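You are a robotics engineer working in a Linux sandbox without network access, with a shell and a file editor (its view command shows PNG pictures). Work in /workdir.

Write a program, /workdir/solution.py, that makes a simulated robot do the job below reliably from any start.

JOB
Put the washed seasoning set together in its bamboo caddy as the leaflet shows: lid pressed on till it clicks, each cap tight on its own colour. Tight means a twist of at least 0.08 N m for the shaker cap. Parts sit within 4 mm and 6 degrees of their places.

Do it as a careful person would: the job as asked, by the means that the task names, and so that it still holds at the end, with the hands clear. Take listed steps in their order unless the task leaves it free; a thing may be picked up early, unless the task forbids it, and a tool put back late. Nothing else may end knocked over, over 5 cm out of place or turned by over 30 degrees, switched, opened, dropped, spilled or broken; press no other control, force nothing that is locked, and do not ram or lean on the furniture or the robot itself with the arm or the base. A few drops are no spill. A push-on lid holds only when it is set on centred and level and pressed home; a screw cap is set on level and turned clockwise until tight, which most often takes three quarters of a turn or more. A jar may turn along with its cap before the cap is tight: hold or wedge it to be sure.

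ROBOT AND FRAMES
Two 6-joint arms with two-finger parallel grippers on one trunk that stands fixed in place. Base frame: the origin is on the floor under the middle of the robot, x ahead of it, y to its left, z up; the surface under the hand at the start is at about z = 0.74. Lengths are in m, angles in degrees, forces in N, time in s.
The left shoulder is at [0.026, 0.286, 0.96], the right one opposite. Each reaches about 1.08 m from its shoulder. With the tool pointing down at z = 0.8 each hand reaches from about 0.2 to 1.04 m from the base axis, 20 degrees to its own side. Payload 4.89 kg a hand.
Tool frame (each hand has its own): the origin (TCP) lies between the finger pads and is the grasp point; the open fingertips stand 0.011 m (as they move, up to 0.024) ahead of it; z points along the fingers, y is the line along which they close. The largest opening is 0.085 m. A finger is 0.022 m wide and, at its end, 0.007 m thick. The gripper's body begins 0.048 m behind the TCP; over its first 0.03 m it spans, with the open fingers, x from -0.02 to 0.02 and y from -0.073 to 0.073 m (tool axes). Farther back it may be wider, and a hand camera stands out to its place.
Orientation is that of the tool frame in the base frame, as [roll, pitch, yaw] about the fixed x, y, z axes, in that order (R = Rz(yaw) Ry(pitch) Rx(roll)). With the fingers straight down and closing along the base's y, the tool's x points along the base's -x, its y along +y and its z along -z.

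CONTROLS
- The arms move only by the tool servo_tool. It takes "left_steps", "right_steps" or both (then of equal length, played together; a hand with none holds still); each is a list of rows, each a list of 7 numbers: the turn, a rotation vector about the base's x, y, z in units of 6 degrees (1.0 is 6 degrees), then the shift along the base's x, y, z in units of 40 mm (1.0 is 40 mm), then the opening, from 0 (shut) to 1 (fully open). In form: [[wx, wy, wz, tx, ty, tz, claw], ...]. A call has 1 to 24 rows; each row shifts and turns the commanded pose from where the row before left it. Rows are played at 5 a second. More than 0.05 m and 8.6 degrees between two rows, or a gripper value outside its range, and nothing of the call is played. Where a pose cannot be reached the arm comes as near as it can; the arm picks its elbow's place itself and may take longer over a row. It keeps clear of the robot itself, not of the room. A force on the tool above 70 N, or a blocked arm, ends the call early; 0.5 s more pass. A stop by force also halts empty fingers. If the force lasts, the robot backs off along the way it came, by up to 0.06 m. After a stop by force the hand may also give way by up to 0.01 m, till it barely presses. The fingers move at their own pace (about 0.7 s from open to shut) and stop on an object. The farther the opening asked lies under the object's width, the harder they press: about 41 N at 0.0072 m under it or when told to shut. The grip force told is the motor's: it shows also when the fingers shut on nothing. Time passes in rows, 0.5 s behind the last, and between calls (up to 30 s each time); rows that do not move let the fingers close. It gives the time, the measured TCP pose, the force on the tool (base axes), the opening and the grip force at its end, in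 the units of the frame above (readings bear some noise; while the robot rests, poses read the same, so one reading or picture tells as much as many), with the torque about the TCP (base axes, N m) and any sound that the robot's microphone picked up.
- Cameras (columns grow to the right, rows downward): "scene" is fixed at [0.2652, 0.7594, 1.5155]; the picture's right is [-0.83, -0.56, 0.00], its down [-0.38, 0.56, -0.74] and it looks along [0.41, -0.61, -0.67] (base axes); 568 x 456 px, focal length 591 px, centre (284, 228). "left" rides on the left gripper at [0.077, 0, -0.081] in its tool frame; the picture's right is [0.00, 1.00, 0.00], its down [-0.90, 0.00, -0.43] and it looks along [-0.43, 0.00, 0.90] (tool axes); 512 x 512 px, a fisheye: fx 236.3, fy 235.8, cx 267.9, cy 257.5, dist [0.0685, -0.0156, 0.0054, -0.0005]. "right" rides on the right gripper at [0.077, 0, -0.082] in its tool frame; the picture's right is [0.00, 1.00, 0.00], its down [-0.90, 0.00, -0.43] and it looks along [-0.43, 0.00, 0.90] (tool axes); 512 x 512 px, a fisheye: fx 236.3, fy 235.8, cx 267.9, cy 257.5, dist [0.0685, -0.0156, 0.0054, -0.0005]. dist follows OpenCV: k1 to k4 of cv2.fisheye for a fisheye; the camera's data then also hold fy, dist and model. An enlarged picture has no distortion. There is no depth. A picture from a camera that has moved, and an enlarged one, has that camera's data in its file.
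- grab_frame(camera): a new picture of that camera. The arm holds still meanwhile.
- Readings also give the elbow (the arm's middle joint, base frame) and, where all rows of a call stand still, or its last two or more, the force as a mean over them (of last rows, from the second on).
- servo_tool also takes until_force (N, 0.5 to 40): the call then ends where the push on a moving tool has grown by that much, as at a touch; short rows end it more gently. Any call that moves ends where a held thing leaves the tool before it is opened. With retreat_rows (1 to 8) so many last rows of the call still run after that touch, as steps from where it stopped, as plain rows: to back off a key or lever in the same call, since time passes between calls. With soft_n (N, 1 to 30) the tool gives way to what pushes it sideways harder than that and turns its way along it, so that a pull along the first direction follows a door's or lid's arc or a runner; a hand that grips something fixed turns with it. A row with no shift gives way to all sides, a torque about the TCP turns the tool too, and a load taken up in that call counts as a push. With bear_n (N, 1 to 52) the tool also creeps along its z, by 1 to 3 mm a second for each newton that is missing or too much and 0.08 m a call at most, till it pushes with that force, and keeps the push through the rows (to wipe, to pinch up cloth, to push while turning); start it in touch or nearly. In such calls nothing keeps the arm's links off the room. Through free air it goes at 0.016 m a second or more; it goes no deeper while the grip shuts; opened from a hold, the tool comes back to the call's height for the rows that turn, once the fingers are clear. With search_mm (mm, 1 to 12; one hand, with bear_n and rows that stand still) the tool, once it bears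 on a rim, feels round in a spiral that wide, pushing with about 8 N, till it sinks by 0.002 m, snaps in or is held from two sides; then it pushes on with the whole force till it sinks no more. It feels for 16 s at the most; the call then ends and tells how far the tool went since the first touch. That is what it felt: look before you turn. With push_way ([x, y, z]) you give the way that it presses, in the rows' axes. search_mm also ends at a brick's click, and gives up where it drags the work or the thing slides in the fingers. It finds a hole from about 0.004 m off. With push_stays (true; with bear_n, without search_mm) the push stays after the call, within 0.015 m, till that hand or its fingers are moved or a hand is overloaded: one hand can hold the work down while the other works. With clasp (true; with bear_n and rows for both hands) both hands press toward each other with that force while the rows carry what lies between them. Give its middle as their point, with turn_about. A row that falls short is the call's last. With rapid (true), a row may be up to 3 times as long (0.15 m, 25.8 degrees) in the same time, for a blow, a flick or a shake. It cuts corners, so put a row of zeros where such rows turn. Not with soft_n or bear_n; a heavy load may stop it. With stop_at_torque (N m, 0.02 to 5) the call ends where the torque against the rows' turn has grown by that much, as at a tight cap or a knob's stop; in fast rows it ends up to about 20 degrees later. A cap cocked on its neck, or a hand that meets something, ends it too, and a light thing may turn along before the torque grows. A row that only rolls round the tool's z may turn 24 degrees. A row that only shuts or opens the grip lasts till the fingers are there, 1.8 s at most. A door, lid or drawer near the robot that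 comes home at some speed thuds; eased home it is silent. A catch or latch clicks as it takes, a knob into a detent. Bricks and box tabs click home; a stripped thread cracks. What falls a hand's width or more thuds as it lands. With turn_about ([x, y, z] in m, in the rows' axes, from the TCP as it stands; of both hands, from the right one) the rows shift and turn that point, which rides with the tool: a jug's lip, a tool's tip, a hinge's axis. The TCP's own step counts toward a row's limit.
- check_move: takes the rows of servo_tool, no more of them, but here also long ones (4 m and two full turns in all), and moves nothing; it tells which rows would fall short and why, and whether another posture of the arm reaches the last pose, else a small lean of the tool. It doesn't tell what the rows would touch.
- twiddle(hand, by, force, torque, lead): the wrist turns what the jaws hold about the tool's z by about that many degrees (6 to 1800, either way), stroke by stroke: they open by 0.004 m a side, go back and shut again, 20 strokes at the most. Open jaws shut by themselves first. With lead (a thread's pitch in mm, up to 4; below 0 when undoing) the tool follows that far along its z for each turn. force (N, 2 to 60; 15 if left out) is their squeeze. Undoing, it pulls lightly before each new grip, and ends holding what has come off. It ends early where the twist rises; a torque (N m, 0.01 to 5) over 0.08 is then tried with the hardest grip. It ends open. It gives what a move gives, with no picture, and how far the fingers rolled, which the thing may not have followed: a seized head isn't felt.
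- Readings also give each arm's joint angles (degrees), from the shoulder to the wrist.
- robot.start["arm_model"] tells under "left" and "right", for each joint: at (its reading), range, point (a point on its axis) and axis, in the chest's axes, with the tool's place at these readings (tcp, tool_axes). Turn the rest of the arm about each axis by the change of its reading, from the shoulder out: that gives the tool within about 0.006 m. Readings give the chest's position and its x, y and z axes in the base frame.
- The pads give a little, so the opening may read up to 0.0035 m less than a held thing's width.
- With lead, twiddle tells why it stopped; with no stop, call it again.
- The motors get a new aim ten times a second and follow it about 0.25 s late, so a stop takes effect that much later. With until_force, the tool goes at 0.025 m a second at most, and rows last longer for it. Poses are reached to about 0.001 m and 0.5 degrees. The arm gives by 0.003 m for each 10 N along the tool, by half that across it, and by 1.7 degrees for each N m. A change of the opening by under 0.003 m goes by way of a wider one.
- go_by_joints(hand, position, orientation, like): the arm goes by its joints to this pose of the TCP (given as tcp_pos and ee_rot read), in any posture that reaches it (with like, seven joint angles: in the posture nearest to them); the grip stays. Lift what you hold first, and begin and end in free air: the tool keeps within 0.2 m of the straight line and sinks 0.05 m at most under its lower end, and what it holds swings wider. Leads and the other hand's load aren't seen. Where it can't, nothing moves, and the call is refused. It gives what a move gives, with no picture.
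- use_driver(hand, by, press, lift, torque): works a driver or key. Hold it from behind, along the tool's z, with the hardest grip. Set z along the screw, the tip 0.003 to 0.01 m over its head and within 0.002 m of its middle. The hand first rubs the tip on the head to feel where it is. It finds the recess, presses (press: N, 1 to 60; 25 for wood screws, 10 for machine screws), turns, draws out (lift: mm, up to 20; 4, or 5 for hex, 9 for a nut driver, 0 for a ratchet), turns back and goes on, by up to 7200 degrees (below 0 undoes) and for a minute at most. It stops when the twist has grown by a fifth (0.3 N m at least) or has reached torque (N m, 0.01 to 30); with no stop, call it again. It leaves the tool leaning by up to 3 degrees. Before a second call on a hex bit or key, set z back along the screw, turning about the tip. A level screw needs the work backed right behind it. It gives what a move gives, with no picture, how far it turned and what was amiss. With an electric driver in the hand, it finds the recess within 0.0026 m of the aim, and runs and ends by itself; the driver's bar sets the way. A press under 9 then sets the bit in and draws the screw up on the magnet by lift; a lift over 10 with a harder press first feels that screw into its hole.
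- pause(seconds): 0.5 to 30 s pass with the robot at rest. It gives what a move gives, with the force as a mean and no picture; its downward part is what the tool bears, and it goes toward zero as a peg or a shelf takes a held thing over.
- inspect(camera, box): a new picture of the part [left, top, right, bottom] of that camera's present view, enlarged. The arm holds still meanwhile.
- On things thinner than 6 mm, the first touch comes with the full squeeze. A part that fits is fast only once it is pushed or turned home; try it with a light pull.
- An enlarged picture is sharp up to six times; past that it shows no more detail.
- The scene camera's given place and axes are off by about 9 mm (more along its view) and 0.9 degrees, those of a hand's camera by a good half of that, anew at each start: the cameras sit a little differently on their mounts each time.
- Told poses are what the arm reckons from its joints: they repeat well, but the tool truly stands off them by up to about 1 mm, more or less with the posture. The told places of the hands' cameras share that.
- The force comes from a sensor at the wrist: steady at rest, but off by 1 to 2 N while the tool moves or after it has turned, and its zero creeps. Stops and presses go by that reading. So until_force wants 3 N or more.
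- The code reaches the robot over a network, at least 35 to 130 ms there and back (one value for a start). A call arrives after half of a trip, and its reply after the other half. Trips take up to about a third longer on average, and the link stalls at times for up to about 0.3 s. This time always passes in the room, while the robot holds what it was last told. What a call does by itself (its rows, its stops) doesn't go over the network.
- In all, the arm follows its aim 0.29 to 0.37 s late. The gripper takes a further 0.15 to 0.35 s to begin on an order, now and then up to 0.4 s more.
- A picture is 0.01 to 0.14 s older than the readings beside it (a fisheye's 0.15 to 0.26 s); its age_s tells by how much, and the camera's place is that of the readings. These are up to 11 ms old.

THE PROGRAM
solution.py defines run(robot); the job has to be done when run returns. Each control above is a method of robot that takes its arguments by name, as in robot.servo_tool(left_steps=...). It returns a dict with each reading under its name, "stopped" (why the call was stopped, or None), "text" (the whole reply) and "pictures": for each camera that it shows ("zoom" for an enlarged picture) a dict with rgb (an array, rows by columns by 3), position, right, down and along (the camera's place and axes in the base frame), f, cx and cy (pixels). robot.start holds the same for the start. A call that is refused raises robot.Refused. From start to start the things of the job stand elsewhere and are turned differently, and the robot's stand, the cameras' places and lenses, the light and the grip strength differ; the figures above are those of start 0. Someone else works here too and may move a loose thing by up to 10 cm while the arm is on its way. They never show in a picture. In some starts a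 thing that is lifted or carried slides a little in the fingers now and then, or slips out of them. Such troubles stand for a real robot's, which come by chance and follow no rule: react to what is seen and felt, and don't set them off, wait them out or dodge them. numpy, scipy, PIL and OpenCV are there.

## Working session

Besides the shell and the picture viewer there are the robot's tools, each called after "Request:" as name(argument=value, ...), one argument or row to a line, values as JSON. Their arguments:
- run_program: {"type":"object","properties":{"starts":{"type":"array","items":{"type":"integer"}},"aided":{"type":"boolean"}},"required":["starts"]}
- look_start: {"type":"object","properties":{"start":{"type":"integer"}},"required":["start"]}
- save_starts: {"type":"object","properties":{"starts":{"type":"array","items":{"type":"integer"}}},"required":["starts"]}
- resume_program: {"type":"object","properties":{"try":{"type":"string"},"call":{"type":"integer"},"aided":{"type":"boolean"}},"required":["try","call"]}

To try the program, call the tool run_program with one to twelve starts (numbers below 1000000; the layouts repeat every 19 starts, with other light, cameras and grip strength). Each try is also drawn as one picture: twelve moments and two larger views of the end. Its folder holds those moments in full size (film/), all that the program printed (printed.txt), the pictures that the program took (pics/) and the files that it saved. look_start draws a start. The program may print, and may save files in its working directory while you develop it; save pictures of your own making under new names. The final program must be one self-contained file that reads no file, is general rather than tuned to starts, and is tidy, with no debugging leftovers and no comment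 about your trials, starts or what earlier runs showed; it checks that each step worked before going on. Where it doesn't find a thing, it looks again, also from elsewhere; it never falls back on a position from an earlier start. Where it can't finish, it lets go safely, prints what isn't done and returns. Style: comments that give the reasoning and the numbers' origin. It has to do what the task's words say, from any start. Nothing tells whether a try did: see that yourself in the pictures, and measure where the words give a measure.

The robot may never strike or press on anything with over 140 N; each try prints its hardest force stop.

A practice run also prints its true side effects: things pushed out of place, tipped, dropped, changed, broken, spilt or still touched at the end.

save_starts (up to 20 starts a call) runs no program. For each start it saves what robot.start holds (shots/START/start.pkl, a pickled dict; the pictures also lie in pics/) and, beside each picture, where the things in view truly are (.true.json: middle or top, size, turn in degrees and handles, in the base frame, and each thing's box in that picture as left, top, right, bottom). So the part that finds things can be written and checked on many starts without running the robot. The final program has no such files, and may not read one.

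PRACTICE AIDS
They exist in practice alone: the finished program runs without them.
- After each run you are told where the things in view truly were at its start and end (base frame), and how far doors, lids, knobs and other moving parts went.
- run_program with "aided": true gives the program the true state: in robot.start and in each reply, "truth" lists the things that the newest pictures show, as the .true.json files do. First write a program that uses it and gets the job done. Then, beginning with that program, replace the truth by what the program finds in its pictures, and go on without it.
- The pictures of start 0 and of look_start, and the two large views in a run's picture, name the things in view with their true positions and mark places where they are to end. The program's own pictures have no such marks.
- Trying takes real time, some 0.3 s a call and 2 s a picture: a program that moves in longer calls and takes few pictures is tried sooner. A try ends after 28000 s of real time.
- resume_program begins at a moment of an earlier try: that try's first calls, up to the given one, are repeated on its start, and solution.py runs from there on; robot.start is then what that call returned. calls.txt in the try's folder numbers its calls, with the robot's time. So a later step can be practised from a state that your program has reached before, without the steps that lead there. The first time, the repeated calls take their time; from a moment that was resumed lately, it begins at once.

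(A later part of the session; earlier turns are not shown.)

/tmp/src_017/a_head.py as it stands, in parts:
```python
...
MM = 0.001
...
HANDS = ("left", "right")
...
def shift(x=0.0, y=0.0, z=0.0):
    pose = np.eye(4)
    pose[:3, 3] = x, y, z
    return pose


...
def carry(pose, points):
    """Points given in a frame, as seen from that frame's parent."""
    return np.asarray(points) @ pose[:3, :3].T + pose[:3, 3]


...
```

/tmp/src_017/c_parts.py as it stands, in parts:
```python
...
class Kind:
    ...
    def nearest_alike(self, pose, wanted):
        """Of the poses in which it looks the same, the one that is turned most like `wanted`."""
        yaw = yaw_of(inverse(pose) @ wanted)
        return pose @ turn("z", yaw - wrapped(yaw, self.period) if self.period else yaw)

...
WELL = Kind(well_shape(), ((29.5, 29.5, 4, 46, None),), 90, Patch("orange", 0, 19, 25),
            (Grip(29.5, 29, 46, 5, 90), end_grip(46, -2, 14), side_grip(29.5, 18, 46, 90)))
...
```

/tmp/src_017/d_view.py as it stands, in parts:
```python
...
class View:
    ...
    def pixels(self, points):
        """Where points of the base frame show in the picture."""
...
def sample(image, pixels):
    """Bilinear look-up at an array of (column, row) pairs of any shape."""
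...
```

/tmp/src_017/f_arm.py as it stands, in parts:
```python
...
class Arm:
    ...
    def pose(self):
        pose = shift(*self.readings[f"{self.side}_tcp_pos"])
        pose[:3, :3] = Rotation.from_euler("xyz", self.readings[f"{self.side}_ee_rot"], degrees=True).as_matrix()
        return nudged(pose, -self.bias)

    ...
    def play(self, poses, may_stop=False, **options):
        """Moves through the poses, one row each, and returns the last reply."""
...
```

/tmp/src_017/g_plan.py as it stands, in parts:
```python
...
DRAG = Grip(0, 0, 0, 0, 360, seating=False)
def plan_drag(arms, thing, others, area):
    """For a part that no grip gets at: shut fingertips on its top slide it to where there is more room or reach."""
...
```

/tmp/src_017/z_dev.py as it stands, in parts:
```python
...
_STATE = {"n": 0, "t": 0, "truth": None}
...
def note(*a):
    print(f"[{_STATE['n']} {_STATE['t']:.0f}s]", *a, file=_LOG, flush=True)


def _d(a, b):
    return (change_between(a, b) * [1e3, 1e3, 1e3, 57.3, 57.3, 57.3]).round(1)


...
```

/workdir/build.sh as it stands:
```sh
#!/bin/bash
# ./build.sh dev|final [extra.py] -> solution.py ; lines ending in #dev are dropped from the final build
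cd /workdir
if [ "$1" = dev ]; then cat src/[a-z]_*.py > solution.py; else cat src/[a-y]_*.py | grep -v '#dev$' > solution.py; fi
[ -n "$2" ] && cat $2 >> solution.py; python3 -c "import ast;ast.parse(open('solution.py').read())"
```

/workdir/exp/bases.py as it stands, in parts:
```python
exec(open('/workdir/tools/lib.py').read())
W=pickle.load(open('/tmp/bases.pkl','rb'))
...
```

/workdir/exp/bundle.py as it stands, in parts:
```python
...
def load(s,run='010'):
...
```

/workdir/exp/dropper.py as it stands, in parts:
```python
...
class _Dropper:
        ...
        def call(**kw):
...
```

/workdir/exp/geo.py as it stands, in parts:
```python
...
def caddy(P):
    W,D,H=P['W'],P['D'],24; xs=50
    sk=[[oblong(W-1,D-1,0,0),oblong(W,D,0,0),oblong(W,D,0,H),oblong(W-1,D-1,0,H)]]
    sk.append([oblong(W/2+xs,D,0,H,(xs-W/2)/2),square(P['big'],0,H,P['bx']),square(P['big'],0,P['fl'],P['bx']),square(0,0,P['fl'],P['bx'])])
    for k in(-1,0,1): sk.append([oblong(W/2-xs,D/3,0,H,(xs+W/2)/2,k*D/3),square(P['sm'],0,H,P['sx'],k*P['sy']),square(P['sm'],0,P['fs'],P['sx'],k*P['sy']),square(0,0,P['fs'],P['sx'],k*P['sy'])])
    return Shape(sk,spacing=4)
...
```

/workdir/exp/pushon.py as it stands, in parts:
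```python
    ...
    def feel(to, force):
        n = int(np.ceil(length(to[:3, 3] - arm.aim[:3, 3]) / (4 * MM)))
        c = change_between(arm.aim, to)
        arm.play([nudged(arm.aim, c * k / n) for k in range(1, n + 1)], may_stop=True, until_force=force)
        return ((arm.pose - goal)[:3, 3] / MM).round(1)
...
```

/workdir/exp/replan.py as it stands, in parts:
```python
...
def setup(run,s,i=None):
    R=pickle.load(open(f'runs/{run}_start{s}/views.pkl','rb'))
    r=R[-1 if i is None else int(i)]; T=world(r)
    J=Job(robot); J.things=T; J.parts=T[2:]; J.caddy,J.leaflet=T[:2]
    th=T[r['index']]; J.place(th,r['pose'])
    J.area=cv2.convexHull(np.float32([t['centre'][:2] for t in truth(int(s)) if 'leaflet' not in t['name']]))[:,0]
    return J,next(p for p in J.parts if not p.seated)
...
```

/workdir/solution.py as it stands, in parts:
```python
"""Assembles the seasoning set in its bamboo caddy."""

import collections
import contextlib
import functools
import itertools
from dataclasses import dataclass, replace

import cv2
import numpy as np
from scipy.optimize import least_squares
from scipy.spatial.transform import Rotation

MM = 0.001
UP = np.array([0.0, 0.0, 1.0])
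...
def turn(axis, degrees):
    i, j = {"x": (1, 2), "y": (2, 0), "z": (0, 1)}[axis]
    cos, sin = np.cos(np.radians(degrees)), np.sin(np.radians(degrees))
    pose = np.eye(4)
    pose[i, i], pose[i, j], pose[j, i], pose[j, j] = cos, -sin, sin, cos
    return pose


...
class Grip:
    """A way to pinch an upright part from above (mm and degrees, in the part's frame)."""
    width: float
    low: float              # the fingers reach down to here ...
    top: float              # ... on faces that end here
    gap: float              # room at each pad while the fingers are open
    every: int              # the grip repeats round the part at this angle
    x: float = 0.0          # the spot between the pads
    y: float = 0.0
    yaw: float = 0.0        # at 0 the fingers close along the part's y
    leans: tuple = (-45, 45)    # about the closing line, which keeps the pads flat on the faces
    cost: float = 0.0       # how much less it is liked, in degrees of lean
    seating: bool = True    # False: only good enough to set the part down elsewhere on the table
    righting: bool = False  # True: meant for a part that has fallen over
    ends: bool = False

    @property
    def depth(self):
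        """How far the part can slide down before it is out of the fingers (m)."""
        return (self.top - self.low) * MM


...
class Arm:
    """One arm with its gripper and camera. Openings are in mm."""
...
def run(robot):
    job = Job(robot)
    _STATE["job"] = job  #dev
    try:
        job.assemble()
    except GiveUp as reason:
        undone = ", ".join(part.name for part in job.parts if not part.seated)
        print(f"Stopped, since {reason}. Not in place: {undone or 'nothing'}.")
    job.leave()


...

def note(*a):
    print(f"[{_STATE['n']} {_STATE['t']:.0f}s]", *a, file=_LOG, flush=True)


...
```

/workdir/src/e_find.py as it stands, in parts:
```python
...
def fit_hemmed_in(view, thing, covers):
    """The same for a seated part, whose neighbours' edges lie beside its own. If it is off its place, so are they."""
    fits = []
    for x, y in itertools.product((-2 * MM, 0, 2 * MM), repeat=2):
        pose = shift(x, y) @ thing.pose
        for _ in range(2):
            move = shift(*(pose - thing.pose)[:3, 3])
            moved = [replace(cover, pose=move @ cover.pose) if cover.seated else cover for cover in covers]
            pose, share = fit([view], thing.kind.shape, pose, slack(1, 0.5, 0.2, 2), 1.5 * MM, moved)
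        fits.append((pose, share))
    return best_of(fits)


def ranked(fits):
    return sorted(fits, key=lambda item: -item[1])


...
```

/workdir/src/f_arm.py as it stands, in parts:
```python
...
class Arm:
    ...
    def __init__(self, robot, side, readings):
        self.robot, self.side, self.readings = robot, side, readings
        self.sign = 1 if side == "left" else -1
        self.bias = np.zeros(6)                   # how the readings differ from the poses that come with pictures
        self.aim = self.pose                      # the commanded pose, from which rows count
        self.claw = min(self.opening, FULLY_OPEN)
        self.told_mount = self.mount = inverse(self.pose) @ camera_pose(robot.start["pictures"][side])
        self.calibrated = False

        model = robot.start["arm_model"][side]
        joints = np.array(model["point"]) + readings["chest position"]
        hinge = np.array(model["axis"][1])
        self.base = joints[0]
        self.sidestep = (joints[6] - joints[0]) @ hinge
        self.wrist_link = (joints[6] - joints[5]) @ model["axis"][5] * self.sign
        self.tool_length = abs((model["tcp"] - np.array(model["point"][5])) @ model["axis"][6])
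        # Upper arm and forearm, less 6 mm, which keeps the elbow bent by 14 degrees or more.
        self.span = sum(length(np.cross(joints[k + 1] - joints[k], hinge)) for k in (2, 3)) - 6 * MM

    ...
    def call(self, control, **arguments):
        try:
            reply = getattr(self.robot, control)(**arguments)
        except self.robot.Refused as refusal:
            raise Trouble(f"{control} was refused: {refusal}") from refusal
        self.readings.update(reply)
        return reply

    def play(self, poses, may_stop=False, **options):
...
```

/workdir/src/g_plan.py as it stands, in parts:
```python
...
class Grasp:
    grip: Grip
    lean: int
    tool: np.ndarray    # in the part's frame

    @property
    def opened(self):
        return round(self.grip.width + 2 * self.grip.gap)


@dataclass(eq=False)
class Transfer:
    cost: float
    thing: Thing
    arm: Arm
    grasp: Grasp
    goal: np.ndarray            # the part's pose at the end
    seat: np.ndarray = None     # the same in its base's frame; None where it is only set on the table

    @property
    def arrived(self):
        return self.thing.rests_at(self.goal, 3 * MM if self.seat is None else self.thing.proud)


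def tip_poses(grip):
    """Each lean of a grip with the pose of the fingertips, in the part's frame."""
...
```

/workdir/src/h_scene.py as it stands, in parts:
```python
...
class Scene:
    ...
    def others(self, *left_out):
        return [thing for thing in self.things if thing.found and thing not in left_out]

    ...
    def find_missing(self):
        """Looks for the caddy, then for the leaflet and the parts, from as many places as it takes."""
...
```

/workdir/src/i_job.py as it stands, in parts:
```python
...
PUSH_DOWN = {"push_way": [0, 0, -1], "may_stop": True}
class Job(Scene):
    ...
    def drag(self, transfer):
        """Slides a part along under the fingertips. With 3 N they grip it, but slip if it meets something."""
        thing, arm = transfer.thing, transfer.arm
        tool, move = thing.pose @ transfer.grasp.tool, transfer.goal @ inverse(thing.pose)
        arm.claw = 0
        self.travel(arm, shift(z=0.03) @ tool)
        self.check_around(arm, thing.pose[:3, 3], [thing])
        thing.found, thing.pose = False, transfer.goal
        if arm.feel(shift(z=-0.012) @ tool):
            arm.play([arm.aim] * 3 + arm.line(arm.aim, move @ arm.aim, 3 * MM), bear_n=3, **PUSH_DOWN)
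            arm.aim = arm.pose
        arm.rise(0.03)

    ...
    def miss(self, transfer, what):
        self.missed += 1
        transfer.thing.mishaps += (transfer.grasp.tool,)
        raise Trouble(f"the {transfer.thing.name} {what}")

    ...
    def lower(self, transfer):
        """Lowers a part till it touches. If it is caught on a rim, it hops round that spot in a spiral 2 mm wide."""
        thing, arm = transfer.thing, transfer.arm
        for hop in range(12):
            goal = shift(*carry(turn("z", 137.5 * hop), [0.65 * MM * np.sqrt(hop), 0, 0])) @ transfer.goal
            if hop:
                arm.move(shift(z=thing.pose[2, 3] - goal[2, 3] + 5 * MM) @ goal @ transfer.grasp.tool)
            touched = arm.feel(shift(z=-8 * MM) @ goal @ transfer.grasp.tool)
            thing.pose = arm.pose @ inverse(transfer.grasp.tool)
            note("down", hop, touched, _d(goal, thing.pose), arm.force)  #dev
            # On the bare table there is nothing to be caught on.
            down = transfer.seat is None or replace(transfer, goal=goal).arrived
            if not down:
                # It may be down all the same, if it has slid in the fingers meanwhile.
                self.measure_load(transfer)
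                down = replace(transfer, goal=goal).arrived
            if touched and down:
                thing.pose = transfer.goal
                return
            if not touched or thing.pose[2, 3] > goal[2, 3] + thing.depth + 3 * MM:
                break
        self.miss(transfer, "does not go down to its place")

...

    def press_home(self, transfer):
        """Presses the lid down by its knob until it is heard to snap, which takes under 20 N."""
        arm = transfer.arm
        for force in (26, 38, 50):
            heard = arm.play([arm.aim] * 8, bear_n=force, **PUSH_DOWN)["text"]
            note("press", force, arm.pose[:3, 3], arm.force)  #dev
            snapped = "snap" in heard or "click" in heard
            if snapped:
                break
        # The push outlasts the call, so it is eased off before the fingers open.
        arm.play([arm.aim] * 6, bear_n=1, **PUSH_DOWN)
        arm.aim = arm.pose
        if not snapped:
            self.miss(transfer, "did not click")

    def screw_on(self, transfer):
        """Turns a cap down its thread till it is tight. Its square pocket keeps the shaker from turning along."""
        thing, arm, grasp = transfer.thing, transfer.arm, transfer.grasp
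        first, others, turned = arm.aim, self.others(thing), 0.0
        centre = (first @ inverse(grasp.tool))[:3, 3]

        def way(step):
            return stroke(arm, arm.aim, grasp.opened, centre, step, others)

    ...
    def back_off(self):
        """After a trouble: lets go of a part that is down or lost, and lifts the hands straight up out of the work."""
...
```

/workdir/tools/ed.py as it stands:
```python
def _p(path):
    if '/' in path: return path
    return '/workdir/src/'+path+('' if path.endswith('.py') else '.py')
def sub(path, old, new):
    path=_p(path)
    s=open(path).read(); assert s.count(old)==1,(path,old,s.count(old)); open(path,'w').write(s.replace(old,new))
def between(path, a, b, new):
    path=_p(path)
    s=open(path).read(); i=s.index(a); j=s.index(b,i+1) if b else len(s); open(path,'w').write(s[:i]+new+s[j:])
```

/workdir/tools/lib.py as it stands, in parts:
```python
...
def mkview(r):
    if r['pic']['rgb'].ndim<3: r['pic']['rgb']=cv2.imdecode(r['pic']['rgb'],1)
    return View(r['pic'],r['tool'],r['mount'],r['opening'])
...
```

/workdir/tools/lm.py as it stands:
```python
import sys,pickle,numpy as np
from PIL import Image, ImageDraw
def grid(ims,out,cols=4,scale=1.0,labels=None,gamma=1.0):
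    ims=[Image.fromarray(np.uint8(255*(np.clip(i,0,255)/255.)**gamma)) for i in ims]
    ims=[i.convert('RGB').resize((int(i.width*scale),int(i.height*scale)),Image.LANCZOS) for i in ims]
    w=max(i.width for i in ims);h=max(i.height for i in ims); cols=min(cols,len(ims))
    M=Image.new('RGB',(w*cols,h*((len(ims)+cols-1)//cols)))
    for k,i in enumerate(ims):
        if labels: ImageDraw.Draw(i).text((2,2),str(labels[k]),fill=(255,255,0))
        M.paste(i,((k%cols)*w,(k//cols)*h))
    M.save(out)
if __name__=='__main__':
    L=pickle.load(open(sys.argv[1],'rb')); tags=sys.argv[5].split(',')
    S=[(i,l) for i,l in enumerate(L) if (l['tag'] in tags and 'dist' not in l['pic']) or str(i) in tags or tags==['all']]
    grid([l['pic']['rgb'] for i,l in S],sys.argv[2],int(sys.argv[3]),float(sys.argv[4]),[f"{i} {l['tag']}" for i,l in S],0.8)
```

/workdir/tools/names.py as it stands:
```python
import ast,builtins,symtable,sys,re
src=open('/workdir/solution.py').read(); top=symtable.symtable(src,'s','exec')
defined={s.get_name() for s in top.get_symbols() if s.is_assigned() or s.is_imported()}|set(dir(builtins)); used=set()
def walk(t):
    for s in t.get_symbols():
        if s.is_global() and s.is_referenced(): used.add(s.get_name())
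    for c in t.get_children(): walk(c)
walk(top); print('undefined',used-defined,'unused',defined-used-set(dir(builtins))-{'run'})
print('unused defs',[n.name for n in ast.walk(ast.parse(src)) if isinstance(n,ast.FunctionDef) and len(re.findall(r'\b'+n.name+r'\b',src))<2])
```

```bash
cd /workdir; cat > /tmp/e.py <<'EOF'
exec(open('/workdir/tools/ed.py').read())
sub('f_arm','''        self.calibrated = False

        model''','''        self.calibrated = False
        self.heard_snap = False

        model''')
sub('f_arm','''        self.readings.update(reply)
''','''        self.readings.update(reply)
        self.heard_snap |= "snap" in reply["text"] or "click" in reply["text"]
''')
between('i_job','    def press_home(','    def screw_on(','''    @property
    def lid_is_fast(self):
        """Only the lid snaps. It may do so as soon as it is set on, so the sound counts in any call."""
        return any(arm.heard_snap for arm in self.arms)

    def press_home(self, transfer):
        """Presses the lid down by its knob until it has snapped, which takes under 20 N."""
        arm = transfer.arm
        for force in (26, 38, 50):
            arm.play([arm.aim] * 8, bear_n=force, **PUSH_DOWN)
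            note("press", force, arm.pose[:3, 3], arm.force)  #dev
            if self.lid_is_fast:
                break
        # The push outlasts the call, so it is eased off before the fingers open.
        arm.play([arm.aim] * 6, bear_n=1, **PUSH_DOWN)
        arm.aim = arm.pose
        if not self.lid_is_fast:
            self.miss(transfer, "did not click")

''')
sub('i_job','''        thing, arm = transfer.thing, transfer.arm
        for hop in range(12):''','''        thing, arm = transfer.thing, transfer.arm
        # The well's foot has under 0.5 mm of play on the boss; a firmer push leads it down the chamfer.
        force = 10 if thing.kind is WELL and transfer.seat is not None else 4
        for hop in range(12):''')
sub('i_job','''arm.feel(shift(z=-8 * MM) @ goal @ transfer.grasp.tool)''','''arm.feel(shift(z=-8 * MM) @ goal @ transfer.grasp.tool, force=force)''')
sub('g_plan','''    return best




DRAG''','''    return best


DRAG''')
EOF
python3 /tmp/e.py; python3 tools/names.py
cat > exp/dragtest.py <<'EOF'


def _run(robot):
    job = Job(robot); _STATE["job"] = job
    job.find_missing()
    job.area = cv2.convexHull(np.float32([each.pose[:2, 3] for each in job.parts]))[:, 0]
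    small = job.area.mean(axis=0) + 0.2 * (job.area - job.area.mean(axis=0))
    for k in (-1, 2, 1, 8, -2):
        thing = job.parts[k]
        try:
            job.find_missing()
            t = plan_drag(job.arms, thing, job.others(thing), small)
            if not t: print(thing.name, "no plan"); continue
            was = thing.pose
            job.drag(t); job.find_missing()
            print(thing.name, t.grasp.lean, "asked", _d(was, t.goal)[:2], "got", _d(was, thing.kind.nearest_alike(thing.pose, was)))
        except Trouble as e:
            print(thing.name, e); job.back_off()
EOF
./build.sh dev exp/dragtest.py
```

```text
undefined set() unused set()
unused defs ['__getattr__']
```

Request:
resume_program(
  try="019_start60",
  call=1,
)

```text
start 60: the program ran to its end; ended at 3 s after 0 calls; force stops 0; side effects: none; picture: runs/023_start60/film.png
truly, at the start (base frame, m): clear tub middle [0.952, 0.296, 0.776], turned 86.0 degrees; dipper well middle [0.826, 0.238, 0.763], turned 103.0 degrees; corner cup middle [0.983, -0.22, 0.765], turned 99.0 degrees; corner cup middle [0.849, -0.237, 0.765], turned -110.0 degrees; corner cup middle [0.887, -0.474, 0.765], turned -62.0 degrees; corner cup middle [0.735, -0.176, 0.765], turned 106.0 degrees; little dipper middle [0.834, -0.127, 0.77], turned 174.0 degrees; seal frame middle [0.704, 0.268, 0.745], turned 99.0 degrees; chilli shaker middle [0.688, -0.052, 0.78], turned 24.0 degrees; cumin shaker middle [0.724, -0.345, 0.78], turned -163.0 degrees; peppercorn shaker middle [0.805, -0.364, 0.78], turned -31.0 degrees; tub lid middle [0.798, 0.477, 0.756], turned -97.0 degrees; shaker cap middle [0.881, -0.133, 0.748], turned -7.0 degrees; shaker cap middle [0.63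, -0.146, 0.748], turned 166.0 degrees; shaker cap middle [0.602, -0.031, 0.748], turned 103.0 degrees; bamboo caddy middle [0.84, 0.047, 0.752], turned -90.0 degrees
truly, at the end (base frame, m): clear tub middle [0.952, 0.296, 0.776], turned 86.0 degrees; dipper well middle [0.826, 0.238, 0.763], turned 103.0 degrees; corner cup middle [0.983, -0.22, 0.765], turned 99.0 degrees; corner cup middle [0.849, -0.237, 0.765], turned -110.0 degrees; corner cup middle [0.887, -0.474, 0.765], turned -62.0 degrees; corner cup middle [0.735, -0.176, 0.765], turned 106.0 degrees; little dipper middle [0.834, -0.127, 0.77], turned 174.0 degrees; seal frame middle [0.704, 0.268, 0.745], turned 99.0 degrees; chilli shaker middle [0.688, -0.052, 0.78], turned 24.0 degrees; cumin shaker middle [0.724, -0.345, 0.78], turned -163.0 degrees; peppercorn shaker middle [0.805, -0.364, 0.78], turned -31.0 degrees; tub lid middle [0.798, 0.477, 0.756], turned -97.0 degrees; shaker cap middle [0.881, -0.133, 0.748], turned -7.0 degrees; shaker cap middle [0.63, -0.146, 0.748], turned 166.0 degrees; shaker cap middle [0.602, -0.031, 0.748], turned 103.0 degrees; bamboo caddy middle [0.84, 0.047, 0.752], turned -90.0 degrees
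CRASH                ~~~^^^^^^^^^^^^^^^^^^^^^^^
  File "solution.py", line 988, in __init__
    self.told_mount = self.mount = inverse(self.pose) @ camera_pose(robot.start["pictures"][side])
                                                                    ~~~~~~~~~~~~~~~~~~~~~~~^^^^^^
KeyError: 'left'
```

```bash
cd /workdir; python3 - <<'EOF'
import pickle,glob
st=pickle.load(open('/workdir/shots/3/start.pkl','rb'))
s=open('exp/dragtest.py').read()
s=s.replace('''    job = Job(robot);''','''    robot.start = dict(robot.start)
    robot.start["pictures"] = {side: robot.grab_frame(camera=side)["pictures"][side] for side in HANDS}
    robot.start.setdefault("arm_model", %r)
    job = Job(robot);''' % (st['arm_model'],))
open('exp/dragtest.py','w').write(s)
EOF
grep -c array exp/dragtest.py; ./build.sh dev exp/dragtest.py
```

```text
0
```

Request:
resume_program(
  try="019_start60",
  call=1,
)

```text
start 60: the program ran to its end; ended at 379 s after 180 calls; force stops 0; side effects: none; picture: runs/024_start60/film.png
truly, at the start (base frame, m): clear tub middle [0.952, 0.296, 0.776], turned 86.0 degrees; dipper well middle [0.826, 0.238, 0.763], turned 103.0 degrees; corner cup middle [0.983, -0.22, 0.765], turned 99.0 degrees; corner cup middle [0.849, -0.237, 0.765], turned -110.0 degrees; corner cup middle [0.887, -0.474, 0.765], turned -62.0 degrees; corner cup middle [0.735, -0.176, 0.765], turned 106.0 degrees; little dipper middle [0.834, -0.127, 0.77], turned 174.0 degrees; seal frame middle [0.704, 0.268, 0.745], turned 99.0 degrees; chilli shaker middle [0.688, -0.052, 0.78], turned 24.0 degrees; cumin shaker middle [0.724, -0.345, 0.78], turned -163.0 degrees; peppercorn shaker middle [0.805, -0.364, 0.78], turned -31.0 degrees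; tub lid middle [0.798, 0.477, 0.756], turned -97.0 degrees; shaker cap middle [0.881, -0.133, 0.748], turned -7.0 degrees; shaker cap middle [0.63, -0.146, 0.748], turned 166.0 degrees; shaker cap middle [0.602, -0.031, 0.748], turned 103.0 degrees; bamboo caddy middle [0.84, 0.047, 0.752], turned -90.0 degrees
truly, at the end (base frame, m): clear tub middle [0.952, 0.296, 0.776], turned 86.0 degrees; dipper well middle [0.829, 0.24, 0.763], turned 92.0 degrees; corner cup middle [0.983, -0.22, 0.765], turned 99.0 degrees; corner cup middle [0.849, -0.237, 0.765], turned -110.0 degrees; corner cup middle [0.887, -0.474, 0.765], turned -62.0 degrees; corner cup middle [0.756, -0.139, 0.765], turned 105.0 degrees; little dipper middle [0.834, -0.127, 0.77], turned 174.0 degrees; seal frame middle [0.704, 0.268, 0.745], turned 99.0 degrees; chilli shaker middle [0.688, -0.052, 0.78], turned 24.0 degrees; cumin shaker middle [0.724, -0.345, 0.78], turned -163.0 degrees; peppercorn shaker middle [0.805, -0.364, 0.78], turned -31.0 degrees; tub lid middle [0.79, 0.429, 0.756], turned -100.0 degrees; shaker cap middle [0.865, -0.108, 0.748], turned -7.0 degrees; shaker cap middle [0.677, -0.129, 0.748], turned 166.0 degrees; shaker cap middle [0.602, -0.031, 0.748], turned 103.0 degrees; bamboo caddy middle [0.84, 0.047, 0.752], turned -90.0 degrees
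red cap 0 asked [-15.  26.] got [-14.6  29.5   0.    0.    0.   -0. ]
corner cup 0 asked [25.  43.3] got [22.2 39.   0.   0.   0.  -1.9]
dipper well 0 asked [  5.2 -29.5] got [  3.6   2.5   0.    0.    0.  -11.2]
lid 0 asked [ -8.7 -49.2] got [ -8.9 -47.7   0.    0.    0.   -2. ]
yellow cap 0 asked [47.  17.1] got [49.3 21.1  0.   0.   0.  -0. ]
```

```bash
cd /workdir; export OMP_NUM_THREADS=1 OPENBLAS_NUM_THREADS=1; cat > /tmp/leaf.py <<'EOF'
exec(open('/workdir/tools/lib.py').read())
done={}
for d in sorted(glob.glob('runs/01[3-9]_start*'),reverse=True):
    s=int(d.split('start')[1])
    if s%19 in done or not os.path.exists(d+'/views.pkl'): continue
    V=pickle.load(open(d+'/views.pkl','rb'))
    L=[r for r in V if r['tag']=='leaf' and r['share']>0.75]
    if not L: continue
    r=L[-1]; v=mkview(r)
    ys,zs=np.meshgrid(np.linspace(0.215,-0.215,430),np.linspace(0.306,0,306))
    im=sample(v.rgb,v.pixels(carry(r['pose'],np.dstack([0*ys-0.002,ys,zs]))))
    im=np.uint8(np.clip(im/np.percentile(im.reshape(-1,3),80,axis=0)*235,0,255))
    cv2.putText(im,str(s%19),(380,25),0,0.8,(255,0,0),2); done[s%19]=im
ims=[done[k] for k in sorted(done)]; print(sorted(done))
while len(ims)%4: ims.append(ims[0]*0)
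cv2.imwrite('v/leaves.png',np.vstack([np.hstack(ims[i:i+4]) for i in range(0,len(ims),4)])[...,::-1])
EOF
python3 /tmp/leaf.py
```

```text
[0, 1, 2, 3, 4, 5, 6, 7, 8, 9, 10, 11, 12, 13, 14, 15, 16, 17, 18]
```

View /workdir/v/leaves.png

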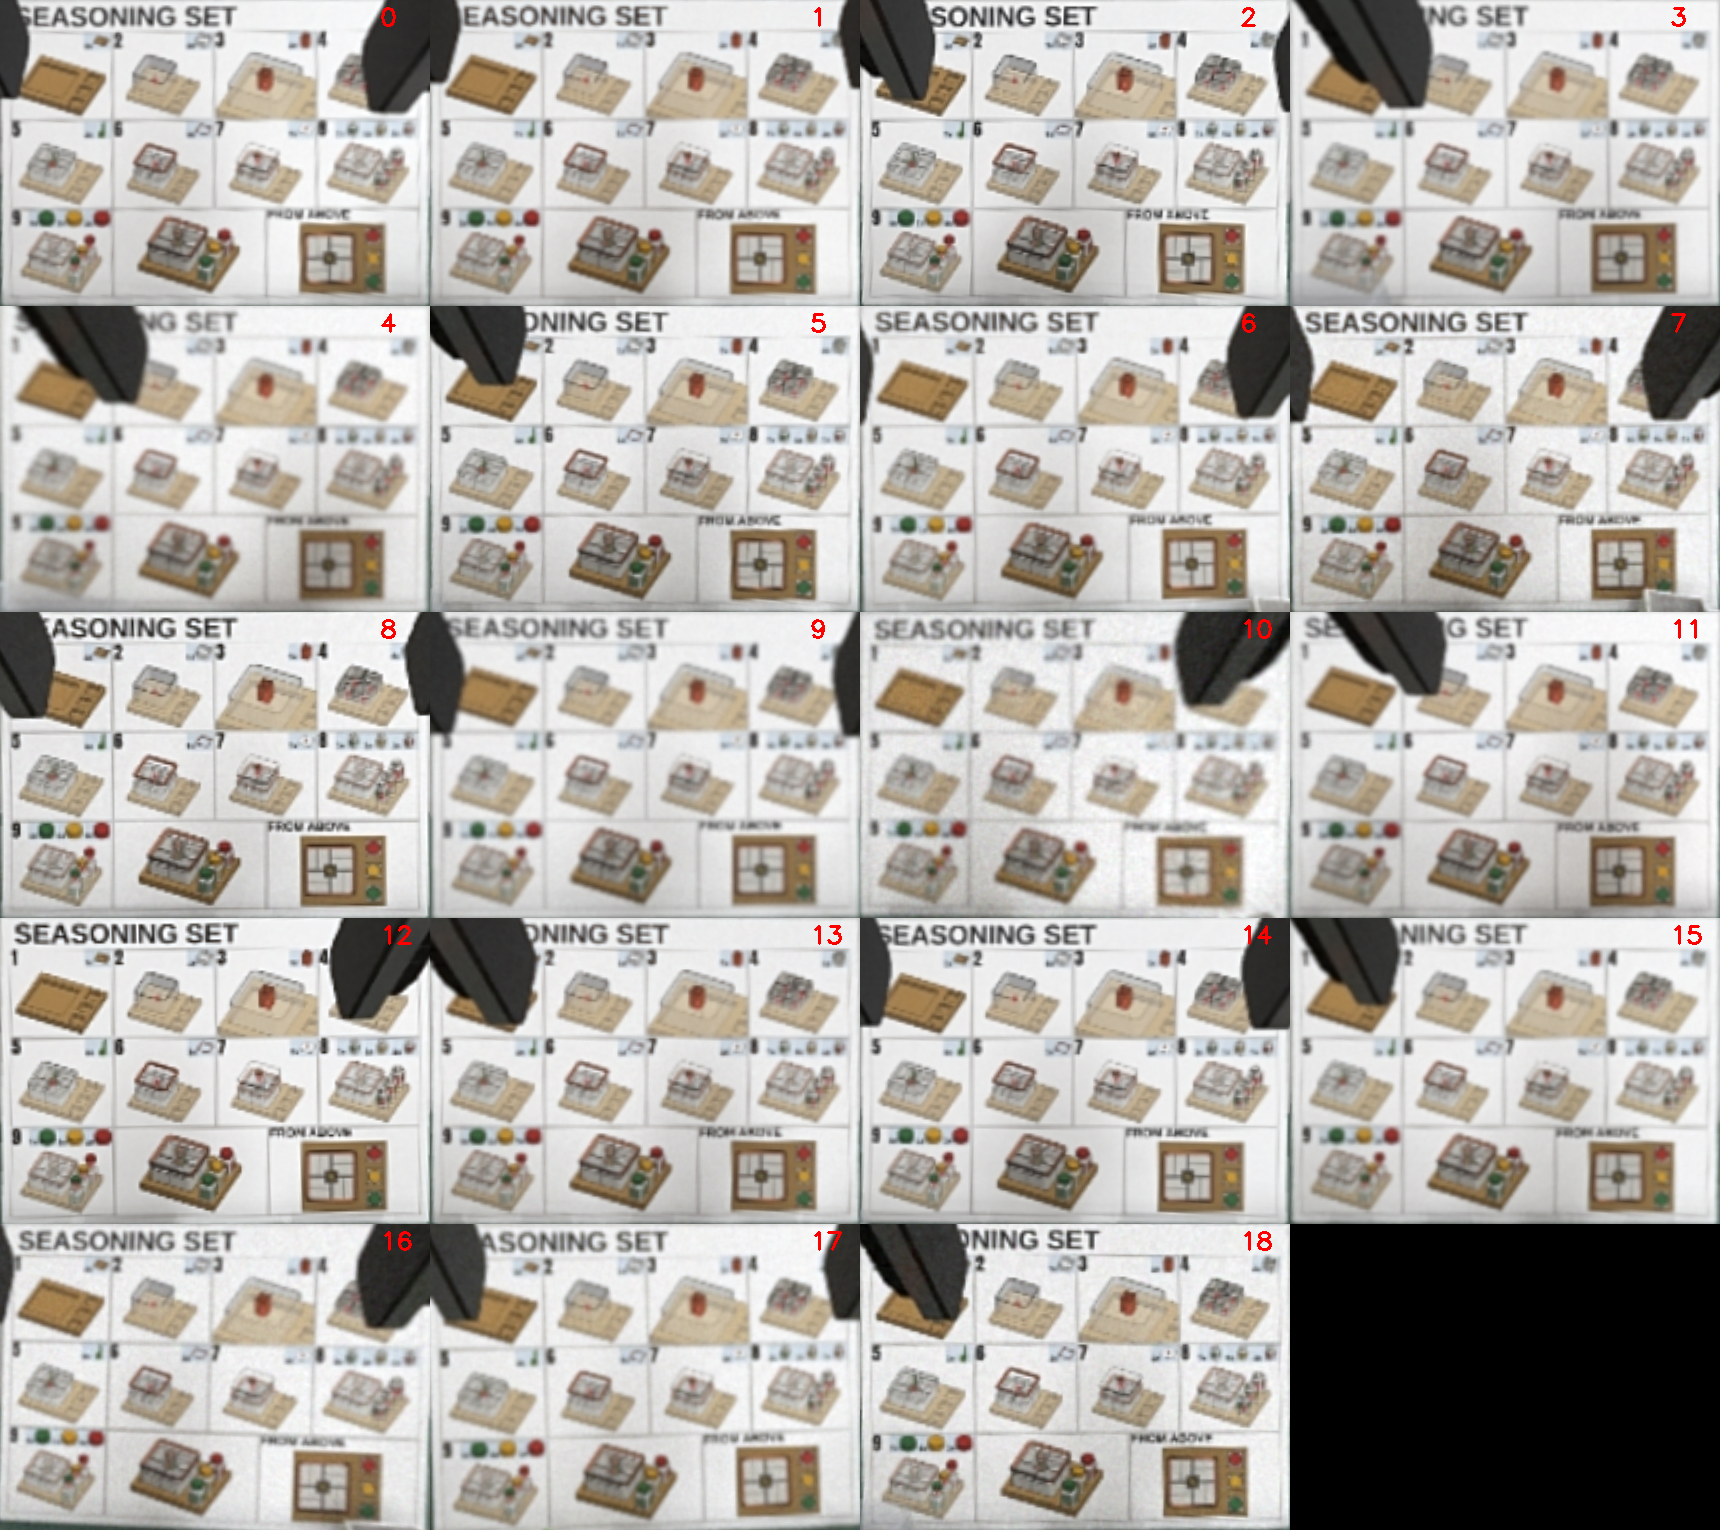

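```bash
cd /workdir; cat > /tmp/e.py <<'EOF'
exec(open('/workdir/tools/ed.py').read())
sub('a_head','''"""Assembles the seasoning set in its bamboo caddy."""''','''"""Assembles the seasoning set in its bamboo caddy.

The leaflet's order: tub, dipper well, four corner cups, dipper, seal frame, lid (pressed till it
clicks), three shakers, and on each the cap of its colour (turned till it is tight).

The parts fit with about 1 mm of play, which is finer than the cameras' told places. So each hand's
camera is first calibrated on the caddy. Things are then picked out by colour, and located by
fitting the edges of their shapes to enlarged pictures. Each part is looked at before it is taken,
in the hand over its seat, and after it has been let go; it is lowered by feel. A part that is out
of upright reach is taken with a leaning hand, or handed over by way of the table. A part that has
been moved or has fallen is looked for again, stood up if need be, and the step is repeated.

Lengths are in m and angles in degrees, unless something else is said.
"""''')
sub('c_parts','''    ends: bool = False
''','''    ends: bool = False      # True: the pads lie on the part's foot and top
''')
sub('i_job','''    except GiveUp as reason:
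        undone''','''    except Exception as reason:     # whatever has ended the work, the hands have to let go safely
        note(traceback.format_exc())  #dev
        undone''')
sub('i_job','''        print(f"Stopped, since {reason}. Not in place: {undone or 'nothing'}.")''','''        print(f"Stopped: {reason}. Not done: {undone or 'the last check'}.")''')
sub('f_arm','''    @property
    def force(self):
        return np.array(self.readings[f"{self.side}_ft_force"])

    @property
    def twist(self):
        """The torque about the plumb line, positive where it opposes a clockwise turn."""
        return self.readings[f"{self.side}_ft_torque"][2]

''','')
sub('z_dev','''def note(*a):''','''Arm.force = property(lambda self: np.array(self.readings[f"{self.side}_ft_force"]))
Arm.twist = property(lambda self: self.readings[f"{self.side}_ft_torque"][2])


def note(*a):''')
EOF
python3 /tmp/e.py; python3 tools/names.py; ./build.sh final; grep -n "\.force\|\.twist\|note(\|show(\|_STATE" solution.py; python3 -m pyflakes solution.py 2>&1 | head; awk 'length>130' solution.py | wc -l; awk 'length>120' solution.py | wc -l; ./build.sh dev
```

```text
undefined set() unused set()
unused defs ['__getattr__']
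python3.13: No module named pyflakes
1
13
```

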